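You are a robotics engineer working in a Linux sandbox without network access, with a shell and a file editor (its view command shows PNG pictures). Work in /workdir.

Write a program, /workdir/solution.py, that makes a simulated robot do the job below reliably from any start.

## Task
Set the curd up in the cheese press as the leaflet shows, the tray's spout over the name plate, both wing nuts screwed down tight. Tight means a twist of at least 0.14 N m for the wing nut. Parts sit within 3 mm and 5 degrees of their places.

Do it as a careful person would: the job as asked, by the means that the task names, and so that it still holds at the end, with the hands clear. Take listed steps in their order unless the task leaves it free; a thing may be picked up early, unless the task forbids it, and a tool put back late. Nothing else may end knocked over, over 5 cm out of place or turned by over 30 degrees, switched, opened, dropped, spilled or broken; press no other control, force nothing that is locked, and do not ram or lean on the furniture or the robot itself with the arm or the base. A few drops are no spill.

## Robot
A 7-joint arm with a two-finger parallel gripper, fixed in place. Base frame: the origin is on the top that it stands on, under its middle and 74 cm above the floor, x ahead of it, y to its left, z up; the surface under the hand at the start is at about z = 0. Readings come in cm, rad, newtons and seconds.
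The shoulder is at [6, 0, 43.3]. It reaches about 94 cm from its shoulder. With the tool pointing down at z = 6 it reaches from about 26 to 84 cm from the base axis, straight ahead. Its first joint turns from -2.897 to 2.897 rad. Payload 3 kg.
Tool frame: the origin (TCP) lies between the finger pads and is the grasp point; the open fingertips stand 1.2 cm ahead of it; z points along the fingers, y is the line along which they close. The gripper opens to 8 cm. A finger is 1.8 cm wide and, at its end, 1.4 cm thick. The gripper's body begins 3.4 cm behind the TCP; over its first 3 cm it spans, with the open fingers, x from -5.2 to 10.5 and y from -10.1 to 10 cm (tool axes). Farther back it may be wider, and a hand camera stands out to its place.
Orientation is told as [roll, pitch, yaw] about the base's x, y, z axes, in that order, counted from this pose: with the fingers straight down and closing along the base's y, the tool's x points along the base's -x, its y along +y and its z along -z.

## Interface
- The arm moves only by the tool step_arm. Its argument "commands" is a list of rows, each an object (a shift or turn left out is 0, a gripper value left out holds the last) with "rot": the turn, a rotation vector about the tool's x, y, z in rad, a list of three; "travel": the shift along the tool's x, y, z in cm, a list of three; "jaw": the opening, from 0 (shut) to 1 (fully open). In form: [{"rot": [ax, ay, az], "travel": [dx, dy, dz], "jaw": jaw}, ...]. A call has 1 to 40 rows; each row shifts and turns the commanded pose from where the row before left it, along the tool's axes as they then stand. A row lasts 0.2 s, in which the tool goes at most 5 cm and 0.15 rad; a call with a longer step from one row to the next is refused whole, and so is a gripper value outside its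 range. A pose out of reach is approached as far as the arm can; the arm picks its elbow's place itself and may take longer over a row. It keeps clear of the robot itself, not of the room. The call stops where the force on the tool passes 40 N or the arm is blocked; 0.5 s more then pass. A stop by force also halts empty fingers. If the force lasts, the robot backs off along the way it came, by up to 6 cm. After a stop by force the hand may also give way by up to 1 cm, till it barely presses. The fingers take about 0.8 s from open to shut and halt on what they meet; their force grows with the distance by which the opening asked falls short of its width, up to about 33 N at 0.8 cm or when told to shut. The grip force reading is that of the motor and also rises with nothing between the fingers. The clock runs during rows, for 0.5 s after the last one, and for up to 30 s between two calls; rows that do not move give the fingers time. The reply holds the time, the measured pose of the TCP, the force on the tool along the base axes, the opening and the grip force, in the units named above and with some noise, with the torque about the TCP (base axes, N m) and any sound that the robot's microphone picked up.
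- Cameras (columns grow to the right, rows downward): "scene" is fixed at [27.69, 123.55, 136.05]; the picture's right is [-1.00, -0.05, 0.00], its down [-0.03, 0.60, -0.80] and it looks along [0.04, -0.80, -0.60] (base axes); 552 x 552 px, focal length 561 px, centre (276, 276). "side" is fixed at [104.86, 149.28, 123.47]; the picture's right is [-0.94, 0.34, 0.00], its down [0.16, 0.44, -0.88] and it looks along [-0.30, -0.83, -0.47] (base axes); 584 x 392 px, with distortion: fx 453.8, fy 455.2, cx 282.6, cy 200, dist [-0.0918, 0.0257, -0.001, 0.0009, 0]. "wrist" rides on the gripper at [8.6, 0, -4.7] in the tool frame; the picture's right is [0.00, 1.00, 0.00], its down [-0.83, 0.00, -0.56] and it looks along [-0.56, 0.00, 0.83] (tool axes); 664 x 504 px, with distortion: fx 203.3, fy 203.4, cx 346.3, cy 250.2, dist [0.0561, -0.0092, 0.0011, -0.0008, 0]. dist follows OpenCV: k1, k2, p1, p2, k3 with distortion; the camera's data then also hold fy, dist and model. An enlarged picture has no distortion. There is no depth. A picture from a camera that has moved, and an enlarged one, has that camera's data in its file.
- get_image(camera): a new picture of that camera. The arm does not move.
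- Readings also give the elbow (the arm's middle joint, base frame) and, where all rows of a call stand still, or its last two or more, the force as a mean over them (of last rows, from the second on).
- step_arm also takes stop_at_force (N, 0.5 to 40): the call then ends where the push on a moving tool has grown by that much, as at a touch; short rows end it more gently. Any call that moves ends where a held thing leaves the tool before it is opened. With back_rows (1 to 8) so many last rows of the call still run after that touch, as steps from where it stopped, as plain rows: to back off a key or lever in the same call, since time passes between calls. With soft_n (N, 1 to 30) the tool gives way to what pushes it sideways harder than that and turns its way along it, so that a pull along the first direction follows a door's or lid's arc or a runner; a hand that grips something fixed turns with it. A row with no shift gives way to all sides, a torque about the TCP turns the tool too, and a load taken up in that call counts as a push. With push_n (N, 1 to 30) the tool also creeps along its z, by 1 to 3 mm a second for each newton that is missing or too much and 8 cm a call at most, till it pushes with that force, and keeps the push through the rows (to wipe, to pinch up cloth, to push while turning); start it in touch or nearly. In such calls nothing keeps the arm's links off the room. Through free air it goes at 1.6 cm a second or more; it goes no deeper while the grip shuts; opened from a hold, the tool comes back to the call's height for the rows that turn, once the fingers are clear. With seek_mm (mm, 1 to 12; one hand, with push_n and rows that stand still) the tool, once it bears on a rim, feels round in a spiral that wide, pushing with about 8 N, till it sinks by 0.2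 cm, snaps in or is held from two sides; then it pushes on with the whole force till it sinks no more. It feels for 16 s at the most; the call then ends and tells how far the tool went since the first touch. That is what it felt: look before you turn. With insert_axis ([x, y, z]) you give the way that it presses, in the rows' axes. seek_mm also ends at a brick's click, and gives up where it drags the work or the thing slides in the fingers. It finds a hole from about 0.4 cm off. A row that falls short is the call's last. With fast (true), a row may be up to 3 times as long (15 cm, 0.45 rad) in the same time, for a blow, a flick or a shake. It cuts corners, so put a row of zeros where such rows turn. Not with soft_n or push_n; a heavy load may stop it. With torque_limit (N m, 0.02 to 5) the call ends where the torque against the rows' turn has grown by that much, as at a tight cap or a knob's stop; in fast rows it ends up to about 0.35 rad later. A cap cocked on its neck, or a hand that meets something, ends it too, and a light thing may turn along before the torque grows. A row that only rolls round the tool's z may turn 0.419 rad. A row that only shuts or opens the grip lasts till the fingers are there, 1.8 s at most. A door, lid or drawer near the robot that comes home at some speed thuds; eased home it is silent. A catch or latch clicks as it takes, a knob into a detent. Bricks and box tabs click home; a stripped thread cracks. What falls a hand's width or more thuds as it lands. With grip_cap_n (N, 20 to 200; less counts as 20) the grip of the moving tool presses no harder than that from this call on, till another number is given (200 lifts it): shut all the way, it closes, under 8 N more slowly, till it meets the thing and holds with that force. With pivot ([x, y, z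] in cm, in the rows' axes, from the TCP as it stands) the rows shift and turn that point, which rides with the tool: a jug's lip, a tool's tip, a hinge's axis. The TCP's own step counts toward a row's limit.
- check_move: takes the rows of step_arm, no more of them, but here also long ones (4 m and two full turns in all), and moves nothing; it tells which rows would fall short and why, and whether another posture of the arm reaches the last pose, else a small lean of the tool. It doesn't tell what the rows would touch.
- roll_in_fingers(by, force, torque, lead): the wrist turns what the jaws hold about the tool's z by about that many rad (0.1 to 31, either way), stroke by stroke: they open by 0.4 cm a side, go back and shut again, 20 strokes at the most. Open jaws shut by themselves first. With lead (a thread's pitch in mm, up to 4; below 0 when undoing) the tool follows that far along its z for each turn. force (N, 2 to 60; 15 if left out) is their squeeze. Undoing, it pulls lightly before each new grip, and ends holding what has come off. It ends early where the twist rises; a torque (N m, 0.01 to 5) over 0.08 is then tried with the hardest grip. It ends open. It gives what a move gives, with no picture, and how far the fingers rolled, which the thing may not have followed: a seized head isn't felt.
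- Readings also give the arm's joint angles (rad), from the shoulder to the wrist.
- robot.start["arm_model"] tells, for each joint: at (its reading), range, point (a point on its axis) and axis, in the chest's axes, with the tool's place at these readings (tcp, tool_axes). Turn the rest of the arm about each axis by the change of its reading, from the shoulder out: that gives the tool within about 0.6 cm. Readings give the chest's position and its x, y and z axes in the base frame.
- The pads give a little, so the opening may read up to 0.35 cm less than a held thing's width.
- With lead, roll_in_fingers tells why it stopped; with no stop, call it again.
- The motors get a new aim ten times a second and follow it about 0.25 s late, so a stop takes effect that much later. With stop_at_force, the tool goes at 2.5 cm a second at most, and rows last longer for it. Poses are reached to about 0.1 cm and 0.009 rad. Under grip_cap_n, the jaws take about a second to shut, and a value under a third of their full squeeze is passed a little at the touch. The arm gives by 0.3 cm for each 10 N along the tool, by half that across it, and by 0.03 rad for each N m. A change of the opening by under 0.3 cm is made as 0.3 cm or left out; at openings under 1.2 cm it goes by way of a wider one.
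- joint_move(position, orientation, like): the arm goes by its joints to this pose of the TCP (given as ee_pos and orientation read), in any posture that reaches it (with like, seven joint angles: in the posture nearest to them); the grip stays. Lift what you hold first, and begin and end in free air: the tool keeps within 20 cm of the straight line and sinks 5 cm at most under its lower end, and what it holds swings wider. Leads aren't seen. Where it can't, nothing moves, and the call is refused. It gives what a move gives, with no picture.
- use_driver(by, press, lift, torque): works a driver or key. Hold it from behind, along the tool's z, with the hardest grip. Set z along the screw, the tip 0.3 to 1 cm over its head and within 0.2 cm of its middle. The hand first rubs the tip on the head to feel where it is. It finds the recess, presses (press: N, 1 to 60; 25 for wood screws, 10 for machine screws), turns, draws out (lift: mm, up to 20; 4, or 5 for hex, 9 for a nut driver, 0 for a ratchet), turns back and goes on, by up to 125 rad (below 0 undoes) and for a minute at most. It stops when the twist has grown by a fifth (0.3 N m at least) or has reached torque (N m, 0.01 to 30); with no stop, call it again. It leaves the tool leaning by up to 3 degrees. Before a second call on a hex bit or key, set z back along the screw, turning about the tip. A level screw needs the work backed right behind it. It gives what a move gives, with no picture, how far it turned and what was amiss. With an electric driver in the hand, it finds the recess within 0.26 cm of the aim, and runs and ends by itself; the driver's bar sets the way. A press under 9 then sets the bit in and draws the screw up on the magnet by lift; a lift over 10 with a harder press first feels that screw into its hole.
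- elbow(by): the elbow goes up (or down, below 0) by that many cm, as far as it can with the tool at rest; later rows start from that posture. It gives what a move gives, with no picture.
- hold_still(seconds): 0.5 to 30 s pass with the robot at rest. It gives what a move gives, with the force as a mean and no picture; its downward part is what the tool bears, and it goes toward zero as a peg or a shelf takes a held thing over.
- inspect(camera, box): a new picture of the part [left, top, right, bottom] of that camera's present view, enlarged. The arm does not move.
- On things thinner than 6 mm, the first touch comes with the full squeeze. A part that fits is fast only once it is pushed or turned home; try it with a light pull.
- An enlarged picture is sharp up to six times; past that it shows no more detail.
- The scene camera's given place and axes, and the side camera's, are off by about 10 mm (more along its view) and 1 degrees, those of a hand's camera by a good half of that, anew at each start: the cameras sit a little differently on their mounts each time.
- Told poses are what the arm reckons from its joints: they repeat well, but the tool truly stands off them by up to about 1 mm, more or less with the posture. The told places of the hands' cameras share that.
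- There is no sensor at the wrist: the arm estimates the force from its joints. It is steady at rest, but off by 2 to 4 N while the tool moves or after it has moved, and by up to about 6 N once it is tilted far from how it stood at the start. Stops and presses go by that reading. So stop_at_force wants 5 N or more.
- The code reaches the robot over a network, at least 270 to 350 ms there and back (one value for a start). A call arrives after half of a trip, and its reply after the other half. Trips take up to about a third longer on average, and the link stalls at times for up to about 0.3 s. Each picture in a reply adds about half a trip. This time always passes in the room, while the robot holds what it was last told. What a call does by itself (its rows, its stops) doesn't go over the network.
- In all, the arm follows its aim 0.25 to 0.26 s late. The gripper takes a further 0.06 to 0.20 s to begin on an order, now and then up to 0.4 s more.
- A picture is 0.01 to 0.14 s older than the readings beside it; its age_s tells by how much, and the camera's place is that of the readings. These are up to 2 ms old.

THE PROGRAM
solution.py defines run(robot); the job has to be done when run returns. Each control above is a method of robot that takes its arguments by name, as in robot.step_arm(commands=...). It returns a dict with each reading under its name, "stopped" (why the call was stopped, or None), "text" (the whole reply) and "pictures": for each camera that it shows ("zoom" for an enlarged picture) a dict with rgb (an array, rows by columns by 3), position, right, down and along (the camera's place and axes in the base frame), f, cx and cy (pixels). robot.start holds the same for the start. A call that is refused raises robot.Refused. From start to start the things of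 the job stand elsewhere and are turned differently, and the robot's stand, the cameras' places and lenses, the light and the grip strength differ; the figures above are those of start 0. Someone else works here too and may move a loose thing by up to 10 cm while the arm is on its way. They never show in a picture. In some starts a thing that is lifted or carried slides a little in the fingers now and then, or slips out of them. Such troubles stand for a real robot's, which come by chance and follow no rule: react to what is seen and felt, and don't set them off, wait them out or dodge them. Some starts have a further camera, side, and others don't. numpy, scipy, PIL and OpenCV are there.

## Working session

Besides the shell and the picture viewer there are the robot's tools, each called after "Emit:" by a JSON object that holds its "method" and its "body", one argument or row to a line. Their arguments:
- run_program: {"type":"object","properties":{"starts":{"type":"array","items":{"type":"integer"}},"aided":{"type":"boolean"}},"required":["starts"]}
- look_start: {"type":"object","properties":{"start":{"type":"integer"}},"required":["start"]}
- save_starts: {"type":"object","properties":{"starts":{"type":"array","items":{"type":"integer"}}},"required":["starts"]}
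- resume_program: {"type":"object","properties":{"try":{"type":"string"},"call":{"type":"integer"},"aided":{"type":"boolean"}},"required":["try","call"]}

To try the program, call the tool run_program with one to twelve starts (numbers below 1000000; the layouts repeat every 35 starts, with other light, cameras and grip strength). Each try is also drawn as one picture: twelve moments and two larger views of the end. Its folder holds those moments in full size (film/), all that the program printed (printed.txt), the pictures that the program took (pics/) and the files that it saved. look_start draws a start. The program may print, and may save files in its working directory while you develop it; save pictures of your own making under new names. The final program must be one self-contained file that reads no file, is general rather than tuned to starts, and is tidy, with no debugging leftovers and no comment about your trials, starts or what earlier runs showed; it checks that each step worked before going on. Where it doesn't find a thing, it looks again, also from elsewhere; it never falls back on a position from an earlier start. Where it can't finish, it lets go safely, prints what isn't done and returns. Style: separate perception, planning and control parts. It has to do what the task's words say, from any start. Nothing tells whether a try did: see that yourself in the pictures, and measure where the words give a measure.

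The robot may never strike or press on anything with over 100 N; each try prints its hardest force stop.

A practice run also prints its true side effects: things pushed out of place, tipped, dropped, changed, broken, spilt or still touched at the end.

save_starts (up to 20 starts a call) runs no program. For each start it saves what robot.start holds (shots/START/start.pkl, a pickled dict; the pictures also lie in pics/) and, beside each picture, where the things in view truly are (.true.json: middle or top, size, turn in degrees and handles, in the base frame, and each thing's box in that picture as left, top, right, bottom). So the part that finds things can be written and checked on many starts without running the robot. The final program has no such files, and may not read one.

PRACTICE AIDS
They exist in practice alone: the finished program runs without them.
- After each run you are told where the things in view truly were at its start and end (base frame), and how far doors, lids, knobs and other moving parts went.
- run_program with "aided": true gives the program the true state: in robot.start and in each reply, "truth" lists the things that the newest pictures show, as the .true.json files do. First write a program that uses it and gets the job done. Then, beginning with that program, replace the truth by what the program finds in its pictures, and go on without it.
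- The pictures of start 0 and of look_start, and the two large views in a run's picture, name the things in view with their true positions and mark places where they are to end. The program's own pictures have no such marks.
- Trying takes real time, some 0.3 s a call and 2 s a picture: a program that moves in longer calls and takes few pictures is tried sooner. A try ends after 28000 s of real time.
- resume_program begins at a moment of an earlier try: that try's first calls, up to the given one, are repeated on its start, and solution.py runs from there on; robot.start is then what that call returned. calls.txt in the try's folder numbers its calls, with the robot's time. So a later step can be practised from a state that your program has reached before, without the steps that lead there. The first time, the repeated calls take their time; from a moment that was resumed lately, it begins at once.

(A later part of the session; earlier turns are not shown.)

```bash
cd /workdir && cat src/h_job.py src/h_screw.py
```

```text
# ======================================================================================
# Control: handling the parts
# ======================================================================================

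HOVER_GAP = 2.2
SOFT_SQUEEZE, SOFT_HOLD = 0.7, 2.4
NUDGES = [(0, 0), (0, 0), (0.17, 0), (-0.17, 0), (0, 0.17), (0, -0.17), (0.33, 0), (-0.33, 0)]


class Handler(Rover):
    def hover_over(self, part, tool, opening):
        """The pose from which the fingers go straight to a grip, with their tips over the part."""
        out = self.planner.way_out(tool)
        depth = (part.corners @ out).max() - (tool(finger_points(opening)) @ out).min()
        return self.kinematics.within_span(tool.shifted(out * max(depth + 2, 4)), 0, FULL_STRETCH)

    def pick_up(self, kind, pick, views):
        """Takes a part as planned; tells False if that has to be planned anew."""
        arm, scene, grip = self.arm, self.scene, pick.grip
        part = Part(kind, pick.part)
        hover = self.hover_over(part, pick.tool, grip.opening)
        arm.set_jaws(grip.opening)
        self.travel(hover, pick.tool)
        if not arm.reaches([pick.tool]):
            self.planner.unreached.append(pick.tool)
            return False
        shift = self.last_look(part, pick, views)
        if shift is None:
            return False
        tool, hover = pick.tool.nudged(shift), hover.nudged(shift)
        arm.settle(hover, 0.1)
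        out = unit(hover.p - tool.p)
        touched = arm.feel(tool.shifted(0.6 * out), GENTLE, 7) or arm.feel(tool, CREEP, 6)
        if touched and (arm.tool.p - tool.p) @ out > 0.3:
            arm.follow([hover], 1.0)
            self.planner.unreached.append(pick.tool)
            raise Setback(f"the fingers met something on their way to the {kind.name}")
        if not self.close_on(kind, grip.width):
            arm.set_jaws(grip.opening)
            arm.follow([hover], 1.0)
            if kind.soft:
                return False
            raise Setback(f"the fingers did not close on the {kind.name} as they should")
        scene.loose = scene.others(part)
        return self.lift(part, grip, hover)

    def last_look(self, part, pick, views):
        """The twist that brings a grip true, or None if the part lies otherwise than planned."""
        scene = self.scene
        view, screens = self.look(padded(part, 1.5)), scene.screens + scene.others(part)
        seen = sharpened(part, [view, *views], scene.ground, screens, 0.25)[1]
        seen = fit(seen, [view], narrowing(0.2), slack(0.2, 0.01, 0.1, 1), screens)
        if (likeness(seen, [view], screens, 0.4) < 0.6 * SURE
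                and support(seen, [view], screens, 0.4) < 1.3 * SURE):
            self.planner.unreached.append(pick.tool)
            raise Setback(f"the {part.kind.name} has gone from under the hand")
        shift = (seen.pose @ pick.grip.tool).twist_from(pick.tool)
        if (abs(shift[2]) < 0.25 and np.linalg.norm(shift[:2]) < 0.5
                and angle(seen.pose.axis, part.pose.axis) < 0.14):
            return shift * (1, 1, 0, 0, 0, 1)
        scene.loose = scene.others(part) + [seen]
        views.append(view)
        return None

    def close_on(self, kind, width):
        """Shuts the fingers on a part; tells whether they hold it as they should.

        A soft part gets a single order, as the jaws may begin an order with a hard push. Where
        that dents it the grip is slack, and the next one goes across it another way.
        """
        arm, dents = self.arm, self.planner.dents
        if kind.soft:
            arm.send([{"jaw": (width - SOFT_SQUEEZE) / FULL_OPENING}, {}, {}, {}])
            dents.append(arm.tool.R[:, 1])
            firm = arm.steady_grip_force() > SOFT_HOLD - 0.25 * max(0, len(dents) - 3)
        else:
            arm.set_jaws(0.0)
            firm = -0.45 < arm.width - width < 0.35
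        self.grip_width = arm.width
        return firm

    def lift(self, part, grip, hover):
        """Lifts a part that the fingers have shut on; a soft one that slides is put back."""
        arm, tool, kind = self.arm, self.arm.tool, part.kind
        self.note_held(part.placed(grip.tool.inv()))
        if kind.soft and abs(grip.tool.R[1, 1]) > 0.9:
            self.held.shape = Squashed(kind.shape, (arm.width + 0.05) / grip.width)
        gripped, first = self.held, tool.shifted(unit(hover.p - tool.p))
        if all(arm.feel(first, GENTLE, 15) for _ in range(2)) or arm.follow([hover], 1.2):
            self.check_hold()
            self.let_go(grip)
            raise Setback(f"the {kind.name} was not lifted")
        self.look_in_hand()
        slide = np.linalg.norm(self.held.middle - gripped.middle)
        if kind.soft and slide > 0.4 + 0.2 * len(self.planner.dents):
            self.set_down(tool, part.corners[:, 2].min())
        return self.held is not None

    def look_in_hand(self, beside=np.zeros((0, 3))):
        """Notes how the held part sits between the pads now, and gives the view."""
        self.check_hold()
        expected = self.held.placed(self.arm.tool @ self.held.pose)
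        view = self.look(np.vstack([padded(expected, 1.0), beside]))
        score, part = in_hand(expected.placed(view.tool @ self.held.pose), view)
        if score > 0.3:
            self.held = part.placed(view.tool.inv() @ part.pose)
        return view

    @property
    def grip(self):
        squash = SOFT_SQUEEZE * self.held.kind.soft
        return Grip(self.held.pose.inv(), self.arm.width + squash, 0.0, True)

    def let_go(self, grip):
        """Opens the fingers and draws them away; gives the part as it was when let go."""
        arm = self.arm
        part = Part(self.held.kind, arm.tool @ self.held.pose)
        arm.set_jaws(grip.release)
        self.note_held(None)
        arm.follow([self.hover_over(part, arm.tool, grip.release)], 1.2)
        return part

    def set_down(self, tool, level):
        """Lowers the held part to a level, with the tool near a pose, and notes it as loose."""
        arm = self.arm
        lowest = (tool @ self.held.pose)(self.held.shape.corners)[:, 2].min()
        tool = tool.shifted(Z * max(level + 0.06 - lowest, -0.1))
        if not arm.feel(tool.shifted(0.7 * Z), GENTLE, 6):
            arm.feel(tool, CREEP, 6)
        part = self.let_go(self.grip)
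        self.scene.loose.append(part)
        return part

    def put_aside(self, upright, avoided=()):
        """Sets the held part down on a free spot of the board."""
        part = self.held.placed(self.arm.tool @ self.held.pose)
        put = self.planner.laying_down(part, self.grip, upright, avoided)
        self.travel(put.tool and put.tool.shifted(3 * Z), put.tool)
        self.look_in_hand()
        return self.set_down(put.tool, BOARD_TOP)

    def guide_for(self, step):
        """The body by which a step's part is lined up, and how far a fit may move it."""
        scene = self.scene
        top = scene.press.pose @ Pose([step.side * POST_X, 0, POST_TOP])
        if step.side or step.kind is CROSSBAR_KIND:
            return Body(POST_TIP if step.side else POST_PAIR, top), slack(0.2, 0.015, 0.1, 0.15)
        below = {FOLLOWER_KIND: MOULD_KIND, BLOCK_KIND: FOLLOWER_KIND}.get(step.kind)
        if below:
            return next(p for p in scene.stack if p.kind is below), slack(0.2, 0.03, 0.3, 1)
        return scene.press, slack(0.1, 0.02, 0.05, 0.4)

    def sight_seat(self, step):
        """With the part in hand over its seat, measures both; gives the seat's pose."""
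        guide, leeway = self.guide_for(step)
        seat = seat_of(step, self.scene.press)
        view = self.look_in_hand(padded(guide, 0.7) if guide.shape is not POST_TIP
                                 else around(guide.pose.p - 0.7 * Z, 1.3))
        screens = [self.held.placed(view.tool @ self.held.pose)] + [
            body for body in self.scene.stack if body.shape is not guide.shape]
        shifts = [0 * X] + [0.2 * R[0] for R in yaws(6)] * (guide.shape in (POST_TIP, POST_PAIR))
        found = [refit(guide.placed(guide.pose.shifted(shift)), [view], (0.4, 0.15), leeway,
                       screens, 0.15) for shift in shifts]
        score, seen = max(found, key=lambda find: find[0] * np.exp(
            -4 * np.sum((find[1].pose.p - guide.pose.p) ** 2)))
        if score < max(0.2, 0.45 - 0.08 * self.setbacks):
            raise Setback("the seat is not seen where it was")
        if guide.shape is PRESS:
            self.scene.press = seen
        place = seen.pose.p
        if isinstance(guide, Part):
            # This guide has play itself: the aim leans toward the bed's middle and draws it there.
            place = place + np.clip((seat.p - place) / 2, -0.08, 0.08)
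        return Pose(np.r_[place[:2], seat.p[2]],
                    seen.pose.R if guide.shape in (PRESS, POST_PAIR) else seat.R)

    def squared_to(self, seat):
        """The tool's pose that has the held part upright on a seat, turned as little as may be."""
        kind, R = self.held.kind, self.arm.tool.R @ self.held.pose.R
        if kind in (TRAY_KIND, CROSSBAR_KIND):
            R = max(seat.R @ yaws(kind.turns), key=lambda other: np.sum(other * R))
        return Pose(seat.p, swing(R[:, 2], Z) @ R) @ self.held.pose.inv()

    def insert(self, step):
        """Brings the held part down its guide onto its seat, and lets it go."""
        for _ in range(3):
            put = self.planner.insertion(step, self.grip)
            if not put.tool:
                break
            if self.seat_from(step, put):
                return self.let_go(self.grip)
            self.planner.unreached.append(put.tool)
        raise Setback(f"the {step.kind.name} does not go onto its seat")

    def seat_from(self, step, put):
        """Tries to seat the held part with the hand as planned; tells whether it sits."""
        arm, kind = self.arm, step.kind
        entry, drop = kind.entry - kind.seat, put.part.p[2] - seat_of(step, self.scene.press).p[2]
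        to_lookout = Z * (entry + HOVER_GAP)
        if kind is CROSSBAR_KIND:
            to_lookout = to_lookout - 5.0 * self.scene.press.pose.R[:, 1]
        self.travel(put.tool.shifted(to_lookout - drop * Z), put.tool)
        for tries, nudge in enumerate(NUDGES):
            seat = self.sight_seat(step)
            if arm.miss(self.squared_to(seat).shifted(to_lookout)) > 0.35:
                arm.settle(self.squared_to(seat).shifted(to_lookout), 0.1)
                seat = self.sight_seat(step)
            tool = self.squared_to(seat)
            across = unit(tool.R[:, 1] * (1, 1, 0))
            aim = tool.shifted(nudge[0] * np.cross(Z, across) + nudge[1] * across)
            arm.settle(aim.shifted(Z * to_lookout[2]), 0.5)
            if self.lower(aim, entry, drop) and (kind is not NUT_KIND or self.start_thread()):
                return True
            height, part = arm.tool.p[2] - tool.p[2], arm.tool @ self.held.pose
            arm.follow([self.squared_to(part.shifted(Z * max(rise - height, 0)))
                        for rise in (entry + 0.3, to_lookout[2])], 1.0)
            arm.settle(self.squared_to(seat).shifted(to_lookout), 0.3)
            if tries and height > entry + 0.8:
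                break
        return False

    def lower(self, tool, entry, drop):
        """Lowers the hand to drop over a pose, past a guide's entry; tells if it got there."""
        arm, kind = self.arm, self.held.kind
        enough = drop + kind.proud

        def height():
            return arm.tool.p[2] - tool.p[2]

        def sink(goal, pace, force):
            """A touch that comes twice at one height is real, and the way past it is felt for."""
            while height() > enough or goal < drop:
                before = height()
                if before < goal or not arm.feel(arm.tool.shifted((goal - before) * Z), pace, force):
                    break
                self.check_hold()
                if height() < enough:
                    return False
                if height() > before - 0.08:
                    if not level() or height() > kind.seeks_below:
                        return False
                    arm.seek_down()
                    if height() > before - 0.25 or height() < enough:
                        return False
            return True

        def level():
            """A crossbar that rests on a post swings between the pads, with no force to tell."""
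            if kind is CROSSBAR_KIND:
                self.look_in_hand()
            return kind is not CROSSBAR_KIND or angle(arm.tool.R @ self.held.pose.axis, Z) < 2 * DEG

        if not arm.feel(tool.shifted((entry + 0.6) * Z), GENTLE, 6):
            arm.settle(tool.shifted((entry + 0.6) * Z))
            depths = (0.55, 1.1) if kind is CROSSBAR_KIND else (0.6,)
            if entry - drop < 1.3 or (all(sink(entry - by, CREEP, 6) and level() for by in depths)
                                      and sink(drop + 0.6, GENTLE, 8)):
                sink(drop - 0.08, CREEP, 6)
        self.check_hold()
        return height() < enough

    def start_thread(self):
        """Turns the held nut on the post's tip, and tells whether a light pull finds it fast."""
        arm, nut = self.arm, self.arm.tool(self.held.pose.p)
        arm.follow([turned_about(nut, arm.tool, -by) for by in np.linspace(0, STARTING_TURN, 15)[1:]],
                   push_n=5, torque_limit=0.7)
        fast = arm.feel(arm.tool.shifted(0.6 * Z), CREEP, 7)
        self.check_hold()
        return bool(fast)

    def look_at_seat(self, step, rotation):
        """(likeness, part, views) for what shows on a step's seat, from two sides."""
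        scene, kind = self.scene, step.kind
        ideal = Part(kind, Pose(seat_of(step, scene.press).p, swing(rotation[:, 2], Z) @ rotation))
        views = self.look_from_two_sides(around(ideal.middle + kind.shape.middle[2] * Z, 0.4),
                                         12 + 1.2 * kind.shape.reach, padded(ideal, 1.2), 0.5)

        def fits(rises):
            spins = yaws(8, np.pi) if kind is NUT_KIND else yaws(1)
            return [refit(ideal.placed(ideal.pose.shifted(rise * Z)).turned(R), views,
                          (0.5, 0.25, 0.12), slack(0.3, 0.2, 3, 8), scene.screens, 0.2)
                    for rise in rises for R in spins]

        found = fits((0, -0.5) if kind is NUT_KIND else (0, 0.3, 1.2))
        if best(found)[0] < SURE:
            found += fits(np.arange(1.9, kind.entry - kind.seat + 0.4, 0.7))
        seen = best(found)[1]
        if kind is TRAY_KIND:
            seen = by_its_spout(seen, views, scene.screens)[1]
        return likeness(seen, views, scene.screens, 0.2, give=0.1), seen, views

    def check_seat(self, step, rotation, least=0.25):
        """Notes the part that shows on a seat as seated, or as loose; gives it and the views."""
        score, part, views = self.look_at_seat(step, rotation)
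        if score < least:
            raise Setback(f"no {step.kind.name} is seen on its seat")
        if not sits_in_place(step, part, self.scene.press):
            self.measure_press()
        if sits_in_place(step, part, self.scene.press):
            self.scene.note_seated(step, part)
        else:
            self.scene.loose = self.scene.others(part) + [part]
        return part, views


# ======================================================================================
# Control: screwing the wing nuts down
# ======================================================================================

STROKE, WING_LAG = 210 * DEG, 40 * DEG
ROUND_HUB, CLEAR_OF_WINGS, OVER_NUT = 1.95, 5.2, 1.85
NEAR_WASHER = WASHER_KIND.seat + 0.5 + 0.27
FAST, SLOW, INCH = 0.41, 0.08, 0.035
# The twist is read to about 0.15 N m, so the aim lies well over the 0.14 N m that is asked.
TIGHT = 0.55
BEARING = 5.0


class Screwer(Handler):
    """Turns a nut half a turn a stroke: the pads stand loosely round its hub and push its wings."""

    def nut_on(self, step):
        return Part(NUT_KIND, self.scene.press.pose @ self.scene.seated[step])

    def stroke_pose(self, nut, left):
        """The tool on a nut, with so much of the stroke still before it."""
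        kinematics = self.kinematics
        yaw = (kinematics.azimuth(nut.pose.p) - (kinematics.low[6] + kinematics.high[6]) / 2
               - STROKE / 2 + left)
        return Pose(nut.pose.p + OVER_NUT * Z, tool_axes(yaw))

    def stroke_left(self, nut):
        left = heading(self.arm.tool.R) - heading(self.stroke_pose(nut, 0).R)
        return (left + 1) % (2 * np.pi) - 1

    def measure_nut(self, step):
        """With the open fingers round a nut, looks at it from both ends of a stroke."""
        arm, nut, views = self.arm, self.nut_on(step), []
        for left in sorted((0.0, STROKE), key=lambda left: abs(left - self.stroke_left(nut))):
            arm.roll(self.stroke_left(nut) - left, FAST, CLEAR_OF_WINGS)
            views.append(self.look(padded(nut, 0.9)))
        score, seen = best(refit(nut.turned(R), views, (0.4,), slack(0.3, 0.3, 0.3, 15), (), 0.4)
                           for R in yaws(8, np.pi))
        if score < 0.4:
            raise Setback("the wing nut is not seen on its post")
        self.scene.note_seated(step, seen)

    def reach_round_nut(self, step):
        tool = self.stroke_pose(self.nut_on(step), 0.0)
        self.arm.set_jaws(CLEAR_OF_WINGS)
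        self.travel(tool.shifted(3 * Z))
        if self.arm.feel(tool, GENTLE, 7):
            raise Setback("the fingers met something beside the wing nut")
        self.measure_nut(step)

    def stroke(self, step, pace):
        """One stroke; tells whether it ended with the nut tight.

        Wings that resist force the pads apart, so the grip force tells a real twist from noise.
        """
        arm, nut = self.arm, self.nut_on(step)
        wings = heading(nut.pose.R) - heading(self.stroke_pose(nut, 0).R)
        to_turn = (wings - WING_LAG - 0.2) % np.pi + 0.2
        left = min(to_turn + WING_LAG, STROKE)
        arm.roll(self.stroke_left(nut) - left, FAST, CLEAR_OF_WINGS)
        arm.settle(self.stroke_pose(nut, left), 0.09)
        idle, jaws, tight = arm.torque[2], ROUND_HUB, False
        for _ in range(20):
            bearing = arm.grip_force > BEARING and jaws is None
            arm.roll(INCH if bearing else left, pace, jaws, torque_limit=0.3 if pace < FAST else 0.6)
            left, jaws = self.stroke_left(nut), None
            tight = arm.grip_force > 2 * BEARING and arm.torque[2] - idle > TIGHT
            if tight or left < (-0.2 if arm.grip_force > BEARING else 0.05):
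                break
        arm.set_jaws(CLEAR_OF_WINGS)
        turned = max(0.0, to_turn - left)
        self.scene.seated[step] = self.scene.press.pose.inv() @ Pose(
            nut.pose.p - Z * turned / (2 * np.pi) * THREAD_PITCH, turn(-Z * turned) @ nut.pose.R)
        return tight

    def leave_nut(self):
        self.arm.set_jaws(CLEAR_OF_WINGS)
        self.arm.follow([self.arm.tool.shifted(4 * Z)], 1.5)

    def run_down(self, step):
        """Spins a nut down till it is about to bear on its washer."""
        self.reach_round_nut(step)
        while self.scene.seated[step].p[2] > NEAR_WASHER:
            before = self.scene.seated[step].p[2]
            for _ in range(5):
                if self.scene.seated[step].p[2] > NEAR_WASHER and self.stroke(step, FAST):
                    return self.leave_nut()
            expected = self.scene.seated[step].p[2]
            self.measure_nut(step)
            if before - expected > 0.2 > 2 * (before - self.scene.seated[step].p[2]):
                raise Setback("the wing nut does not follow the thread")
        return self.leave_nut()

    def tighten(self, step):
        self.reach_round_nut(step)
        if not any(self.stroke(step, SLOW) for _ in range(12)):
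            raise Setback("the wing nut does not come tight")
        self.measure_nut(step)
        self.leave_nut()
```

```bash
cd /workdir && cat src/i_run.py devhooks.py x_a.py build.py
```

```text
# ======================================================================================
# Control: the job
# ======================================================================================

MOST_SETBACKS = 14


class Job(Screwer):
    def __init__(self, robot):
        super().__init__(robot)
        self.tightened = []

    def prepare(self):
        for _ in range(3):
            try:
                self.survey(self.find_press())
                return self.measure_press()
            except Setback as setback:
                print("While looking round:", setback)
        raise GiveUp("the press could not be measured")

    def fetch(self, step):
        """Takes a part for a step from where it lies to its seat, laying it anew if need be."""
        scene, moves = self.scene, 0
        seat = seat_of(step, scene.press)
        noted = sorted((part for part in scene.loose if part.kind is step.kind),
                       key=lambda part: np.linalg.norm((part.middle - seat.p)[:2]) > 3)
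        if not noted:
            raise Setback("none is in sight")
        part, views = self.examine(noted[0])
        if step.kind is not NUT_KIND and sits_in_place(step, part, scene.press):
            return scene.note_seated(step, part)
        for _ in range(8):
            transfer = self.planner.transfer(part, step, moves)
            if not transfer:
                self.planner.unreached.clear()
                self.make_room(part, step)
            elif not self.pick_up(step.kind, transfer.pick, views):
                part = min((p for p in scene.loose if p.kind is step.kind),
                           key=lambda p: np.linalg.norm(p.middle - part.middle))
            elif not transfer.to_seat:
                part, views = self.examine(self.put_aside(transfer.put.part.axis[2] > 0.85))
                moves += 1
            elif step.kind is NUT_KIND:
                return scene.note_seated(step, self.insert(step))
            else:
                part, views = self.check_seat(step, self.insert(step).pose.R)
                if step in scene.seated:
                    return None
        raise Setback("it was not brought into a good grip")

    def make_room(self, part, step):
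        """Moves aside a neighbour that keeps the hand from a part."""
        for rough in self.planner.in_the_way(part, step):
            neighbour, views = self.examine(rough)
            transfer = self.planner.relocation(neighbour, EASY)
            if transfer:
                if self.pick_up(neighbour.kind, transfer.pick, views):
                    self.put_aside(transfer.put.part.axis[2] > 0.85,
                                   [Body(KEPT_FREE, Pose(p.middle * (1, 1, 0)))
                                    for p in (part, neighbour)])
                return
        raise Setback("no way to take it was found")

    def carry_out(self, step, tight=False):
        """Works on a step till it is done, taking stock anew after each setback."""
        self.planner.unreached.clear()
        for self.setbacks in range(MOST_SETBACKS):
            try:
                if self.setbacks:
                    self.recover(step)
                if step not in self.scene.seated:
                    self.fetch(step)
                if step.kind is NUT_KIND and (self.scene.seated[step].p[2] > NEAR_WASHER):
                    self.run_down(step)
                if tight:
                    self.tighten(step)
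                    self.tightened.append(step)
                return
            except (Setback, self.arm.robot.Refused) as setback:
                print(f"Setback with the {step.kind.name}: {setback}")
        raise GiveUp(f"the {step.kind.name} gave too many setbacks")

    def free_hand(self):
        """Puts down what the hand holds, opens it and lifts it."""
        if self.still_holds():
            self.put_aside(True)
        self.arm.set_jaws(min(max(self.arm.width + 1.0, 3.0), FULL_OPENING))
        self.arm.follow([self.kinematics.within_span(self.arm.tool.shifted(4 * Z), 0, FULL_STRETCH)])

    def recover(self, step):
        """Frees the hand and looks for the step's part: on its seat, then all round."""
        scene, seat = self.scene, seat_of(step, self.scene.press)
        left_there = not self.still_holds() and np.linalg.norm((self.arm.tool.p - seat.p)[:2]) < 10
        self.free_hand()
        scene.seated.pop(step, None)
        scene.update()
        self.measure_press()
        if left_there or step.kind is NUT_KIND:
            score, part, _ = self.look_at_seat(step, seat.R)
            if score > SURE and sits_in_place(step, part, scene.press):
                return scene.note_seated(step, part)
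            if score > 1.2 * SURE and scene.trust_in(part) > 0.6:
                scene.loose = scene.others(part) + [part]
                return None
        if self.setbacks % 3:
            return self.survey(slant=0.4 * (self.setbacks % 2 == 0))
        return self.survey(self.overview(self.kinematics.azimuth(scene.press.pose.p)), spread=1.25)

    def run(self):
        self.prepare()
        for step in LEAFLET_STEPS:
            self.carry_out(step)
        for step in reversed(NUT_STEPS):
            self.carry_out(step, tight=True)

    def left_to_do(self):
        seated = self.scene.seated if self.scene else ()
        return ([f"seat a {step.kind.name}" for step in LEAFLET_STEPS if step not in seated]
                + ["tighten a wing nut" for step in NUT_STEPS if step not in self.tightened])

    def withdraw(self):
        """Lets go safely and takes the hand well clear."""
        arm = self.arm
        try:
            self.free_hand()
        except (Setback, arm.robot.Refused):
            if self.still_holds():
                arm.feel(arm.tool.shifted(-arm.tool.p[2] * Z), GENTLE, 6)
                self.let_go(self.grip)
        clear = arm.tool.shifted(Z * max(0, 34 - arm.tool.p[2]))
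        arm.follow([self.kinematics.within_span(clear, *EASY_SPAN)])


def run(robot):
    job = Job(robot)
    try:
        job.run()
        print("The press is set up, and both wing nuts are tight.")
    except (GiveUp, robot.Refused) as reason:
        print(f"Stopped, as {reason}. Not done: {', '.join(job.left_to_do())}.")
    job.withdraw()


# ---- development hooks (not in the final build)
import pickle as _pk, time as _tm, os as _os, traceback as _tb
from PIL import Image as _Im, ImageDraw as _Dr
cv2.setNumThreads(1)
np.set_printoptions(precision=2, suppress=True, linewidth=200)
_D = dict(n=0, calls=0, t=0.0, k=0)
_print = print
def print(*a):
    with open('log.txt', 'a') as f: _print(f"[{_D['calls']}|{_D['t']:.0f}]", *a, file=f)
class _Spy:
    def __init__(s, r): s.r = r; s.start = r.start; s.Refused = r.Refused
    def __getattr__(s, n):
        f = getattr(s.r, n)
        def g(**k):
            _D['calls'] += 1
            try: r = f(**k)
            except s.Refused as e: print('     REFUSED', n, str(e)[:160], np.round(k.get('position', 0), 1), _D.get('q'), np.array(k.get('like', 0))); raise
            if n == 'joint_move' and np.abs(np.array(r['joint angles']) - k['like']).max() > .35: print('     UNLIKE', np.array(k['like']), np.array(r['joint angles']), r['ee_pos'])
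            _D['t'] = r.get('time', _D['t'])
            if r.get('stopped'): print('     STOP', r['stopped'].split(';')[0].replace('stopped in ', '').replace('the force on the tool changed by as much as was asked', 'F')[:90], r.get('ee_pos'), r.get('contact_force'))
            if 'joint angles' in r: _D['q'] = np.array(r['joint angles'])
            _D['text'] = r.get('text', '')
            if 'gripper_force' in r: _D['gf'] = r['gripper_force']
            if r.get('sound') or r.get('sounds') or 'heard' in r.get('text', ''): print('     SOUND', [l for l in r['text'].split('\n') if 'sound' in l or 'heard' in l])
            if n == 'check_move' and 'short' in r['text']: print('     check', r['text'][:200])
            return r
        return g
def _ov(view, bodies, label, screens=()):
    im = np.ascontiguousarray((255 * np.clip(view.rgb / 255., 0, 1) ** .75).astype(np.uint8))
    for b, c in zip(bodies, [(255, 0, 255), (0, 255, 255)] * 9):
        (P,), T, (vis,) = b.shape.edges(b.pose.local([view.eye.p])); W = b.pose(P[vis])
        for u in view.project(W[view.shows(W, screens)]): cv2.circle(im, (int(u[0] * 16), int(u[1] * 16)), 18, c, -1, cv2.LINE_AA, 4)
    cv2.putText(im, f"{_D['calls']} {label}", (5, 28), 0, .9, (255, 255, 0), 2); _D['k'] += 1
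    _Im.fromarray(im).save(f"ov_{_D['calls']:04d}_{_D['k'] % 10}_{label.split()[0]}.jpg", quality=85)
def _dump(name, **k):
    def enc(v):
        if isinstance(v, View): return ('View', {a: enc(b) for a, b in v.__dict__.items() if a not in ('screens', 'rgb')}, cv2.imencode('.png', v.rgb)[1], v.opening)
        if isinstance(v, Part): return ('Part', v.kind.name, v.pose.p, v.pose.R)
        if isinstance(v, Body): return ('Body', [n for n, s in globals().items() if s is v.shape][0], v.pose.p, v.pose.R)
        if isinstance(v, Pose): return ('Pose', v.p, v.R)
        if isinstance(v, list): return [enc(x) for x in v]
        return v
    _pk.dump({a: enc(b) for a, b in k.items()}, open(name, 'wb'))
def _dec(v):
    if isinstance(v, list): return [_dec(x) for x in v]
    if isinstance(v, tuple) and v and isinstance(v[0], str):
        if v[0] == 'Pose': return Pose(*v[1:])
        if v[0] == 'Part': return Part([s.kind for s in LEAFLET_STEPS if s.kind.name == v[1]][0], Pose(*v[2:]))
        if v[0] == 'Body': return Body(globals()[v[1]], Pose(*v[2:]))
        if v[0] == 'View':
            w = View.__new__(View); w.__dict__.update({a: _dec(b) for a, b in v[1].items()}); w.rgb = cv2.imdecode(v[2], 1)
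            w.screens = [Body(hand_shape(round(v[3], 1)), w.tool)]; return w
    return v
def _state(job):
    S = job.scene
    return dict(press=S.press, board=S.board, leaflets=S.leaflets, cloth=cv2.imencode('.png', np.uint8(S.cloth.heights * 20))[1], centre=S.cloth.centre, loose=S.loose,
                seated=[[LEAFLET_STEPS.index(s), p] for s, p in S.seated.items()], mount=job.arm.mount, grey=job.grey)
def _scene(d):
    S = Scene(d['press']); S.board, S.leaflets, S.loose = d['board'], d['leaflets'], d['loose']; S.cloth = Relief(d['centre']); S.cloth.heights[:] = cv2.imdecode(d['cloth'], 0) / 20
    S.seated = {LEAFLET_STEPS[i]: p for i, p in d['seated']}; S.update(); return S
def _load(f): return {a: _dec(b) for a, b in _pk.load(open(f, 'rb')).items()}
def _desc(job, p):
    B = job.scene.press.pose; return f"{p.kind.name} at {B.local(p.middle)} axis {B.R.T @ p.pose.axis}"
def _wrap(owner, name):
    def deco(f):
        old = owner[name] if isinstance(owner, dict) else getattr(owner, name)
        new = lambda *a, **k: f(old, *a, **k)
        owner.__setitem__(name, new) if isinstance(owner, dict) else setattr(owner, name, new)
    return deco
@_wrap(View, '__init__')
def _(old, s, pic, tcp, opening, *a): s.opening = opening; old(s, pic, tcp, opening, *a)
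@_wrap(Rover, 'look')
def _(old, s, *a, **k): v = old(s, *a, **k); _D['views'] = _D.get('views', [])[-5:] + [v]; return v
@_wrap(Rover, 'survey')
def _(old, s, *a, **k):
    old(s, *a, **k); print('SURVEY', [f"{p.kind.name[:3]}{s.scene.press.pose.local(p.middle)[:2].round()}" for p in s.scene.loose])
    _dump(f"survey_{_D['calls']}.pkl", views=_D['views'], **_state(s))
@_wrap(Rover, 'measure_press')
def _(old, s):
    old(s); P = s.scene.press; print('press', P.pose.p, round(rotvec(P.pose.R)[2] / DEG, 2), round(support(P, _D['views'][-2:], s.scene.stack, .4), 2))
@_wrap(Rover, 'examine')
def _(old, s, rough):
    try: p, views = old(s, rough)
    except Setback:
        _dump(f"exam_{_D['calls']}.pkl", views=_D['views'][-3:], part=rough, **_state(s)); _ov(_D['views'][-1], [rough], 'notfound'); raise
    _dump(f"exam_{_D['calls']}.pkl", views=views, part=p, **_state(s))
    print(' exam', _desc(s, p), [round(float(likeness(p, [v], s.scene.screens)), 2) for v in views]); _ov(views[-1], [p], 'exam'); return p, views
@_wrap(Planner, 'transfer')
def _(old, s, part, step, *a):
    t = _tm.process_time(); r = old(s, part, step, *a)
    if r.pick: print(f"  plan seat={r.to_seat} {r.pick.cost:.1f}+{r.put.cost:.1f} tilt {angle(r.pick.tool.axis, -Z) / DEG:.0f}>{angle(r.put.tool.axis, -Z) / DEG:.0f} lean {angle(r.put.part.axis, Z) / DEG:.0f} grip {r.pick.grip.tool.p} w {r.pick.grip.width:.1f} cpu {_tm.process_time() - t:.0f}")
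    return r
@_wrap(globals(), 'in_hand')
def _(old, e, view):
    sc, p = old(e, view); d = p.pose.twist_from(e.pose); T = view.tool.R.T
    print(f"  hand {sc:.2f} d {T @ (p.middle - e.middle)} rot {(T @ d[3:] / DEG).round(1)} w {view.opening}"); _ov(view, [p], 'hand')
    _dump(f"hand_{_D['calls']}.pkl", view=view, expected=e, part=p); return sc, p
@_wrap(Handler, 'sight_seat')
def _(old, s, step):
    a = seat_of(step, s.scene.press); g = s.guide_for(step)[0]; r = old(s, step); print('  seat shift', r.p - a.p)
    _dump(f"seat_{_D['calls']}.pkl", view=_D['views'][-1], guide=g, held=s.held, **_state(s))
    if g.shape is not PRESS: _ov(_D['views'][-1], [g.placed(Pose(np.r_[r.p[:2], g.pose.p[2]], g.pose.R))], 'guide')
    return r
@_wrap(Handler, 'lower')
def _(old, s, tool, entry, drop):
    r = old(s, tool, entry, drop); print('  lower', r, s.arm.tool.p - tool.p, 'drop', round(drop, 2), 'F', s.arm.force); return r
@_wrap(Handler, 'look_at_seat')
def _(old, s, step, R):
    sc, p, views = old(s, step, R); _ov(views[-1], [p], 'seated', s.scene.screens); _dump(f"check_{_D['calls']}.pkl", views=views, part=p, **_state(s))
    print(f"  seat check {step.kind.name}: {sc:.2f} off {p.pose.p - seat_of(step, s.scene.press).p} tilt {angle(p.pose.axis, Z) / DEG:.1f}", 'ok' if sits_in_place(step, p, s.scene.press) else 'BAD'); return sc, p, views
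@_wrap(Handler, 'close_on')
def _(old, s, kind, w):
    r = old(s, kind, w)
    if kind.soft or not r: print('  close', r, round(w, 2), s.arm.width, s.arm.grip_force, _D.get('steady') if kind.soft else '')
    return r
@_wrap(Arm, 'steady_grip_force')
def _(old, s):
    a = s.width, s.grip_force; r = old(s); _D['steady'] = f'first {a} mean {r:.1f}'; return r
@_wrap(Arm, 'seek_down')
def _(old, s):
    a = s.tool.p; old(s); print('  SEEK', s.tool.p - a, _D['text'].split('\n')[0][:200])
@_wrap(Screwer, 'start_thread')
def _(old, s):
    z = s.arm.tool.p[2]; r = old(s); print('  thread', r, round(s.arm.tool.p[2] - z, 2), s.arm.force, s.arm.torque); return r
@_wrap(Screwer, 'measure_nut')
def _(old, s, step):
    a = s.nut_on(step)
    try: old(s, step)
    finally: _dump(f"nut_{_D['calls']}.pkl", views=_D['views'][-2:], part=a, **_state(s))
    b = s.nut_on(step); print(f"  nut {step.side} z {b.pose.p[2]:.2f} d {b.pose.p - a.pose.p} dyaw {((heading(b.pose.R) - heading(a.pose.R)) / DEG + 90) % 180 - 90:.0f} sup {support(b, _D['views'][-2:], (), .4):.2f} q {s.arm.joints}"); _ov(_D['views'][-1], [b], 'nut')
@_wrap(Screwer, 'stroke')
def _(old, s, step, pace):
    _D['loaded'] = []; r = old(s, step, pace)
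    if r or len(_D['loaded']) > 2: print(f"   stroke {step.side} z {s.nut_on(step).pose.p[2]:.2f} {r} left {s.stroke_left(s.nut_on(step)) / DEG:.0f} T/w/gf {' '.join(_D['loaded'])}")
    return r
@_wrap(Arm, 'roll')
def _(old, s, *a, **k):
    r = old(s, *a, **k); _D.setdefault('loaded', []).append(f"{s.torque[2]}/{s.width}/{_D['gf']}"); return r
@_wrap(Arm, 'follow')
def _(old, s, poses, *a, **k):
    q = s.joints; r = old(s, poses, *a, **k)
    if not r and len(poses) > 1 and not k and s.miss(poses[-1]) > 0.5:
        i = int(np.argmin([s.miss(p) for p in poses])); print(f'   SHORT {i}/{len(poses)} at', s.tool.p, 'miss', round(s.miss(poses[i]), 1), 'q', q, '>', s.joints, 'goal', poses[-1].p, [l for l in _D['text'].split('\n') if 'short' in l][:1])
    return r
@_wrap(Planner, 'route')
def _(old, s, a, b, *k):
    if _D.get('goal') is b: print('   REROUTE at', a[0].p, a[1], 'to', b[0].p, b[1], 'miss', round(a[0].apart_from(b[0]), 1))
    _D['goal'] = b; return old(s, a, b, *k)
@_wrap(Handler, 'pick_up')
def _(old, s, kind, pick, views):
    try: return old(s, kind, pick, views)
    except Setback:
        _dump(f"pick_{_D['calls']}.pkl", view=_D['views'][-1], views=list(views), part=Part(kind, pick.part), **_state(s)); raise
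@_wrap(Job, 'carry_out')
def _(old, s, step, tight=False):
    if step not in s.scene.seated or tight: _dump(f"state_{_D['calls']}.pkl", **_state(s)); print('STEP', step.kind.name, step.side, 'tight' * tight, f'cpu {_tm.process_time():.0f}')
    old(s, step, tight)
@_wrap(Job, 'prepare')
def _(old, s):
    if not RESUME: return old(s)
    d = _load(RESUME); s.scene = _scene(d); s.planner = Planner(s.kinematics, s.scene); s.arm.mount, s.grey = d['mount'], d['grey']
@_wrap(globals(), 'run')
def _(old, robot):
    r = _Spy(robot)
    if RESUME:
        _D['calls'] = int(RESUME.split('_')[-1][:-4]); f = _os.path.dirname(RESUME) + '/start.pkl'
        st = _pk.load(open(f if _os.path.exists(f) else '/workdir/shots/%d/start.pkl' % (int(RESUME.split('start')[1].split('/')[0]) % 35), 'rb'))
        r.start = {**st, **robot.start, 'pictures': st['pictures'], 'chest position': st['chest position'], 'chest axes': st['chest axes']}
    _pk.dump({**r.start, 'pictures': {'wrist': r.start['pictures']['wrist']}}, open('start.pkl', 'wb'))
    try: old(r)
    except Exception as e: print(_tb.format_exc()[-1200:]); _print(repr(e))
    print('END cpu', round(_tm.process_time()))
def _run(s):
    s.prepare(); a = s.arm
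    print(a.tool.p, a.joints, s.kinematics.wrist_span(a.tool))
    s.unfold(); print(_D['text'][:200])
    print(a.tool.p, a.joints, s.kinematics.wrist_span(a.tool))
    s.travel(Pose([21.46, 58.94, 25], tool_axes(2.5))); print(a.tool.p, a.joints)
Job.run = _run
Job.withdraw = lambda s: None
import sys,glob
s=''.join(open(f).read() for f in sorted(glob.glob('/workdir/src/[a-z]_*.py')))
a=sys.argv[1:]
if a[:1]!=['final']:
    s+=open('/workdir/devhooks.py').read()+f"RESUME = {('/workdir/'+a[0]) if a and a[0]!='-' else None!r}\n"
    if len(a)>1: s+=open(a[1]).read()
compile(s,'solution.py','exec'); open('/workdir/solution.py','w').write(s); print(s.count('\n'),'lines')
```

```bash
cd /workdir && ls runs/044_start78/state_*; grep -n "REROUTE\|UNLIKE\|fell short" runs/044_start78/log.txt | cut -c1-220 | head -20; sed -n 800,815p runs/044_start78/calls.txt | cut -c1-200; cat mock.py | head -80; awk 'length>100 {print FILENAME": "FNR": "length}' src/*.py | wc -l
```

```text
runs/044_start78/state_1002.pkl
runs/044_start78/state_1132.pkl
runs/044_start78/state_1166.pkl
runs/044_start78/state_25.pkl
runs/044_start78/state_481.pkl
runs/044_start78/state_517.pkl
runs/044_start78/state_552.pkl
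runs/044_start78/state_586.pkl
runs/044_start78/state_59.pkl
runs/044_start78/state_622.pkl
runs/044_start78/state_666.pkl
runs/044_start78/state_707.pkl
runs/044_start78/state_72.pkl
runs/044_start78/state_745.pkl
runs/044_start78/state_785.pkl
runs/044_start78/state_809.pkl
197:[815|1743]    REROUTE at [33.04  2.45 25.47] [ 2.58  0.72 -1.96  3.03  0.34  0.71  1.75] to [21.46 58.94  5.87] [ 1.3   0.93  0.    1.63  0.07  0.87 -2.98] miss 60.9
201:[819|1746]    REROUTE at [33.04  2.48 25.59] [ 2.58  0.73 -1.97  3.03  0.34  0.71  1.75] to [21.46 58.94  5.87] [ 1.3   0.93  0.    1.63  0.07  0.87 -2.98] miss 60.9
205:[823|1748] Setback with the wing nut: the arm fell short of a pose
209:[827|1752]    REROUTE at [33.03  2.48 25.58] [ 2.58  0.73 -1.97  3.03  0.34  0.71  1.75] to [27.58 61.11  6.14] [ 1.21  1.18  0.    1.11  0.08  1.34 -2.99] miss 62.0
213:[831|1754]    REROUTE at [33.03  2.48 25.58] [ 2.58  0.73 -1.97  3.03  0.34  0.71  1.75] to [27.58 61.11  6.14] [ 1.21  1.18  0.    1.11  0.08  1.34 -2.99] miss 62.0
217:[835|1756] Setback with the wing nut: the arm fell short of a pose
221:[839|1760]    REROUTE at [33.03  2.48 25.58] [ 2.58  0.73 -1.97  3.03  0.34  0.71  1.75] to [21.97 59.28  6.15] [ 1.22  0.99  0.01  1.5   0.36  1.06 -2.64] miss 61.0
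225:[843|1763]    REROUTE at [33.03  2.48 25.58] [ 2.58  0.73 -1.97  3.03  0.34  0.71  1.75] to [21.97 59.28  6.15] [ 1.22  0.99  0.01  1.5   0.36  1.06 -2.64] miss 61.0
229:[847|1765] Setback with the wing nut: the arm fell short of a pose
233:[851|1769]    REROUTE at [33.03  2.48 25.58] [ 2.58  0.73 -1.97  3.03  0.34  0.71  1.75] to [27.97 61.28  6.14] [ 1.15  1.12  0.01  1.24  0.3   1.2  -2.65] miss 62.1
237:[855|1771]    REROUTE at [33.03  2.48 25.58] [ 2.58  0.73 -1.97  3.03  0.34  0.71  1.75] to [27.97 61.28  6.14] [ 1.15  1.12  0.01  1.24  0.3   1.2  -2.65] miss 62.1
241:[859|1774] Setback with the wing nut: the arm fell short of a pose
244:[874|1800]      UNLIKE [ 1.27  0.01 -0.    2.67 -0.86  0.56 -0.98] [ 0.9   0.01  0.36  2.67 -0.87  0.56 -0.98] [20.76, 38.19, 23.17]
245:[875|1804]      UNLIKE [ 1.27  0.01 -0.    2.67 -0.86  0.56 -0.98] [ 0.9   0.01  0.36  2.67 -0.86  0.56 -0.98] [20.76, 38.19, 23.16]
288:[1134|2316]      UNLIKE [ 0.78 -0.01  0.    2.74 -0.    0.41  1.05] [ 0.39 -0.02  0.39  2.75  0.03  0.41  1.02] [34.0, 27.92, 22.47]
800 1718.2 s step_arm
801 1720.0 s step_arm
802 1726.1 s step_arm
803 1727.5 s step_arm
804 1729.0 s step_arm
805 1729.3 s inspect
806 1734.2 s joint_move
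807 1736.9 s joint_move
808 1739.2 s joint_move
809 1742.0 s step_arm
810 1743.4 s step_arm
811 1745.7 s step_arm
812 1748.0 s step_arm
813 1751.8 s step_arm
814 1754.1 s step_arm
815 1756.5 s step_arm
# kinematic mock with stubbed vision: catches plain code errors in the control part.  usage: mock.py survey.pkl start
import sys,os,pickle,glob
os.makedirs('/tmp/mock',exist_ok=True); os.chdir('/tmp/mock')
if os.path.exists('log.txt'): os.remove('log.txt')
exec(open('/workdir/solution.py').read())
st=pickle.load(open(f'/workdir/shots/{sys.argv[2]}/start.pkl','rb')); d=_load('/workdir/'+sys.argv[1])
class Rob:
    class Refused(Exception): pass
    def __init__(s): s.start=st; s.T=Pose(st['ee_pos'],Rotation.from_euler('xyz',st['orientation']).as_matrix()@FINGERS_DOWN); s.w=8; s.t=0; s.n=0; s.q=np.array(st['joint angles'])
    def rep(s,stop=None): return {'ee_pos':s.T.p.round(2).tolist(),'orientation':Rotation.from_matrix(s.T.R@FINGERS_DOWN).as_euler('xyz').tolist(),'width':s.w,'joint angles':s.q.tolist(),'contact_force':[0,0,0],'ft_torque':[0,0,.3*(s.w<3)*(s.n%4==3)*3],'stopped':stop,'time':s.t,'gripper_force':(5 if 4.8<s.w<6 else 30) if G.get('w') else 15*(s.n%4==3 and s.w<3),'text':''}
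    def step_arm(s,commands,**o):
        assert 1<=len(commands)<=40; import json; json.dumps(commands); json.dumps(o)
        for r in commands:
            a,t=np.array(r.get('rot',[0,0,0])),np.array(r.get('travel',[0,0,0])); s.t+=.2
            assert np.linalg.norm(t)<=5 and np.linalg.norm(a)<=(.419 if not a[:2].any() and not t.any() else .15),r
            s.T=s.T@Pose(t,turn(a))
            if 'jaw' in r:
                assert 0<=r['jaw']<=1; s.w=max(8*r['jaw'],G.get('w',0) if r['jaw']*8<G.get('w',0) else 0)
        s.q=KIN.solve([s.T],s.q)[0][0]
        if 'torque_limit' in o and 'push_n' not in o and abs(commands[-2]['rot'][2])<.2:
            s.n+=1
            if s.n%4==3: return s.rep('torque')
        if G.get('pull') and 'stop_at_force' in o: G['pull']=0; return s.rep('force')
        if 'push_n' in o: G['pull']=1
        return s.rep()
    def joint_move(s,position,orientation,like):
        s.T=Pose(position,Rotation.from_euler('xyz',orientation).as_matrix()@FINGERS_DOWN); s.t+=1.1+np.abs(s.q-like).max()/.75; s.q=np.array(like); return s.rep()
    def hold_still(s,seconds): return s.rep()
    def check_move(s,commands): return {'text':'every row is in reach'}
    def inspect(s,**k): return {'pictures':{'zoom':s.get_image()['pictures']['wrist']}}
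    def get_image(s,**k):
        R=s.T.R@CAMERA_IN_TOOL.R; return {'pictures':{'wrist':{**{a:b for a,b in st['pictures']['wrist'].items() if a!='dist'},'right':R[:,0],'down':R[:,1],'along':R[:,2]}}}
G={}; KIN=Kinematics(st)
_ov=_dump=lambda *a,**k:None
fit=lambda b,*a,**k:b; support=lambda *a,**k:.8; likeness=lambda *a,**k:.8; locate=lambda kind,place,*a,**k:(.8,min((p for p in J[0].scene.loose if p.kind is kind),key=lambda p:np.linalg.norm(p.middle-place)))
by_its_spout=lambda t,*a:(.5,t); sharpened=lambda p,*a,**k:(.8,p); J=[]
def prep(s): J.append(s); s.scene=_scene(d); s.planner=Planner(s.kinematics,s.scene)
Job.prepare=prep
Scene.note_loose_parts=lambda *a:None
_pu=Handler.pick_up
def pu(s,kind,pick,*a,**k): G['w']=pick.grip.width-.8*kind.soft; return _pu(s,kind,pick,*a,**k)
Handler.pick_up=pu
_lg=Handler.let_go
def lg(s,*a,**k):
    G['w']=0; p=_lg(s,*a,**k)
    return p if p.pose.axis[2]>.99 else p.placed(Pose(np.r_[p.middle[:2],1.2]))
Handler.let_go=lg
if len(sys.argv)>3: exec(open('/workdir/'+sys.argv[3]).read())
run(Rob())
21
```

```bash
cd /workdir && python3 build.py runs/044_start78/state_809.pkl x_a.py
```

```text
3103 lines
```

Emit:
{"method": "resume_program", "body": {
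  "try": "044_start78",
  "call": 809
}}

```text
start 78: the program ran to its end; ended at 1745 s after 6 calls; force stops 0; side effects: cp nut1 is still touched; cp curd was dropped, not set down; picture: runs/046_start78/film.png
truly, at the start (base frame, cm): whey tray middle [40.8, 56.5, 2.3], turned -90.0 degrees; drained curd middle [32.5, 69.7, 3.6], turned -80.0 degrees; cheese mould middle [26.7, 54.3, 4.5], turned -169.0 degrees; follower disc middle [16.6, 70.4, 2.8], turned 2.0 degrees; pressure block middle [42.5, 3.5, 2.6], turned 82.0 degrees; press crossbar middle [16.4, 53.3, 1.9], turned 94.0 degrees; press spring middle [31.4, 16.1, 2.6], turned -164.0 degrees; thick washer middle [35.0, 19.5, 2.3], turned -90.0 degrees; press spring middle [46.6, 35.8, 2.6], turned -44.0 degrees; thick washer middle [35.0, 12.5, 2.3], turned -90.0 degrees; wing nut middle [15.0, 33.2, 1.2], turned -159.0 degrees; wing nut middle [25.9, 6.4, 2.1], turned -87.0 degrees; cheese press bed middle [34.0, 36.5, 9.7], turned -90.0 degrees; grey dairy board middle [32.0, 36.5, 1.3], turned -90.0 degrees; yellow t-shirt middle [60.8, 20.5, 3.2], its own corners (two of the hem, then the upper outer ends) [[54.7, 20.2, 0.2], [60.1, 20.7, 0.1], [64.2, 10.4, 0.1], [55.8, 28.3, 0.1]], the middle of its top edge [69.1, 19.6, 0.3], 19% lying open; cheese press leaflet middle [61.4, 61.1, 13.3], turned -95.0 degrees
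truly, at the end (base frame, cm): whey tray middle [32.9, 36.5, 4.8], turned -90.0 degrees; drained curd middle [32.1, 61.8, 3.6], turned 63.0 degrees; cheese mould middle [34.2, 36.6, 7.4], turned -34.0 degrees; follower disc middle [34.1, 36.7, 5.7], turned 8.0 degrees; pressure block middle [34.1, 36.6, 6.5], turned -57.0 degrees; press crossbar middle [34.0, 36.5, 11.4], turned 90.0 degrees; press spring middle [34.0, 27.9, 13.5], turned -125.0 degrees; thick washer middle [34.0, 28.0, 15.2], turned -143.0 degrees; thick washer middle [34.0, 44.9, 15.2], turned -122.0 degrees; wing nut middle [14.9, 33.2, 1.0], turned -162.0 degrees; wing nut middle [21.6, 59.3, 24.1], turned 142.0 degrees; cheese press bed middle [34.0, 36.5, 9.7], turned -90.0 degrees; grey dairy board middle [32.0, 36.5, 1.3], turned -90.0 degrees; cheese press leaflet middle [61.4, 61.1, 13.3], turned -95.0 degrees
```

```bash
cd /workdir && cat runs/046_start78/log.txt | cut -c1-220; awk 'length>100 {print FILENAME": "FNR": "$0}' src/*.py
```

```text
[809|0] [33.01  2.51 25.48] [ 2.58  0.72 -1.96  3.03  0.34  0.71  1.75] 21.288161528927727
[811|1736] time: 1736.5
ee_pos: [42.55, 3.31, 25.49]
orientation: [0.009, -0.489, -1.608]
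contact_force: [-0.4, -0.1, -1.8]
ft_torque: [-0.13, -0.17, 0.13]
width: 1.34
gripper_force: 40.7
joint angles: [2.159, 0
[811|1736] [42.55  3.31 25.49] [ 2.16  0.39 -1.83  2.75 -0.16  0.65  2.02] 30.353125604239995
[815|1745] [21.43 58.93 24.98] [ 1.27  0.42  0.04  1.99 -0.03  0.74 -1.17]
[815|1745] The press is set up, and both wing nuts are tight.
[815|1745] END cpu 2
src/b_shapes.py: 155:     edges = [((0.849, 0.963, -0.38), (0.839, 0.968, 0.95)), ((0.8, 0.823, -0.489), (-0.9, 0.821, -0.49)),
src/b_shapes.py: 156:              ((0.847, 1.461, -0.39), (0.832, 1.457, 0.95)), ((0.695, 0.15, 1.178), (0.72, 1.25, 1.174)),
src/b_shapes.py: 157:              ((-0.935, 0.1, -0.434), (-0.941, 0.72, -0.447)), ((0.826, 0.1, -0.439), (0.834, 0.75, -0.447)),
src/b_shapes.py: 162:     return Shape(cores, [(np.array(e) + 4 * Y) * (1, s, 1) for e in edges for s in sides], step=0.06)
src/b_z_kinds.py: 132:     for side, tilt, aside in itertools.product(SIDES, (5, 10, 14, 17, 20, 25, 30, 45), (-0.6, 0, 0.6)):
src/b_z_kinds.py: 137:             found += [Grip(tool, 2.4, 2.3 - margin + abs(aside) + tilt / 30 + 4 * level, False, margin)
src/c_view.py: 81:         clear = (logs[..., 0] - logs[..., 1] < 0.5) | (logs[..., 0] + logs[..., 2] < 2 * logs[..., 1] + 0.2)
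src/d_search.py: 334:         if apart(place, taken + sure) and all(np.linalg.norm((place - p)[:2]) > 5 * grain(kind.shape)
src/e_arm.py: 60:         return np.linalg.norm(flange + WRIST_OFFSET * unit(inward - pose.axis * (inward @ pose.axis)))
src/e_arm.py: 89:             change = wish + np.einsum("nij,nj->ni", inverse, miss - np.einsum("nij,ni->nj", J, wish))
src/f_plan.py: 198:                 room = np.minimum(for_fingers.clearance(points), scene.stand.distance(points).min(1))
src/f_plan.py: 204:                 return np.where(room < 0.24, np.inf, crowding(room - 0.35).clip(0, 7)) + in_cloth(points)
src/f_plan.py: 228:         for yaw, tilt, aside in itertools.product(range(-90, 181, 30), (-15, 0, 12, 24), (8, 20, 32)):
src/f_plan.py: 322:         spots = self.scene.board.pose(np.mgrid[-30:31:2.0, -16:13:2.0, BOARD_TOP:2].reshape(3, -1).T)
src/f_plan.py: 324:         rise = relief.under(spots[:, None, None] + radii[:, None, None] * yaws(32)[:, 0]) - BOARD_TOP
src/f_plan.py: 410:         plan, found = self.putting_aside(part, self.scene.others(part)), self.standing_up(part, limit)
src/g_control.py: 350:                 around(part.middle + 0.3 * Z, min(0.5 * kind.shape.reach, 0.6 * kind.shape.middle[2])),
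src/h_job.py: 236:                 if before < goal or not arm.feel(arm.tool.shifted((goal - before) * Z), pace, force):
src/h_job.py: 267:         arm.follow([turned_about(nut, arm.tool, -by) for by in np.linspace(0, STARTING_TURN, 15)[1:]],
src/h_screw.py: 67:             arm.roll(INCH if bearing else left, pace, jaws, torque_limit=0.3 if pace < FAST else 0.6)
src/i_run.py: 91:         self.arm.follow([self.kinematics.within_span(self.arm.tool.shifted(4 * Z), 0, FULL_STRETCH)])
```

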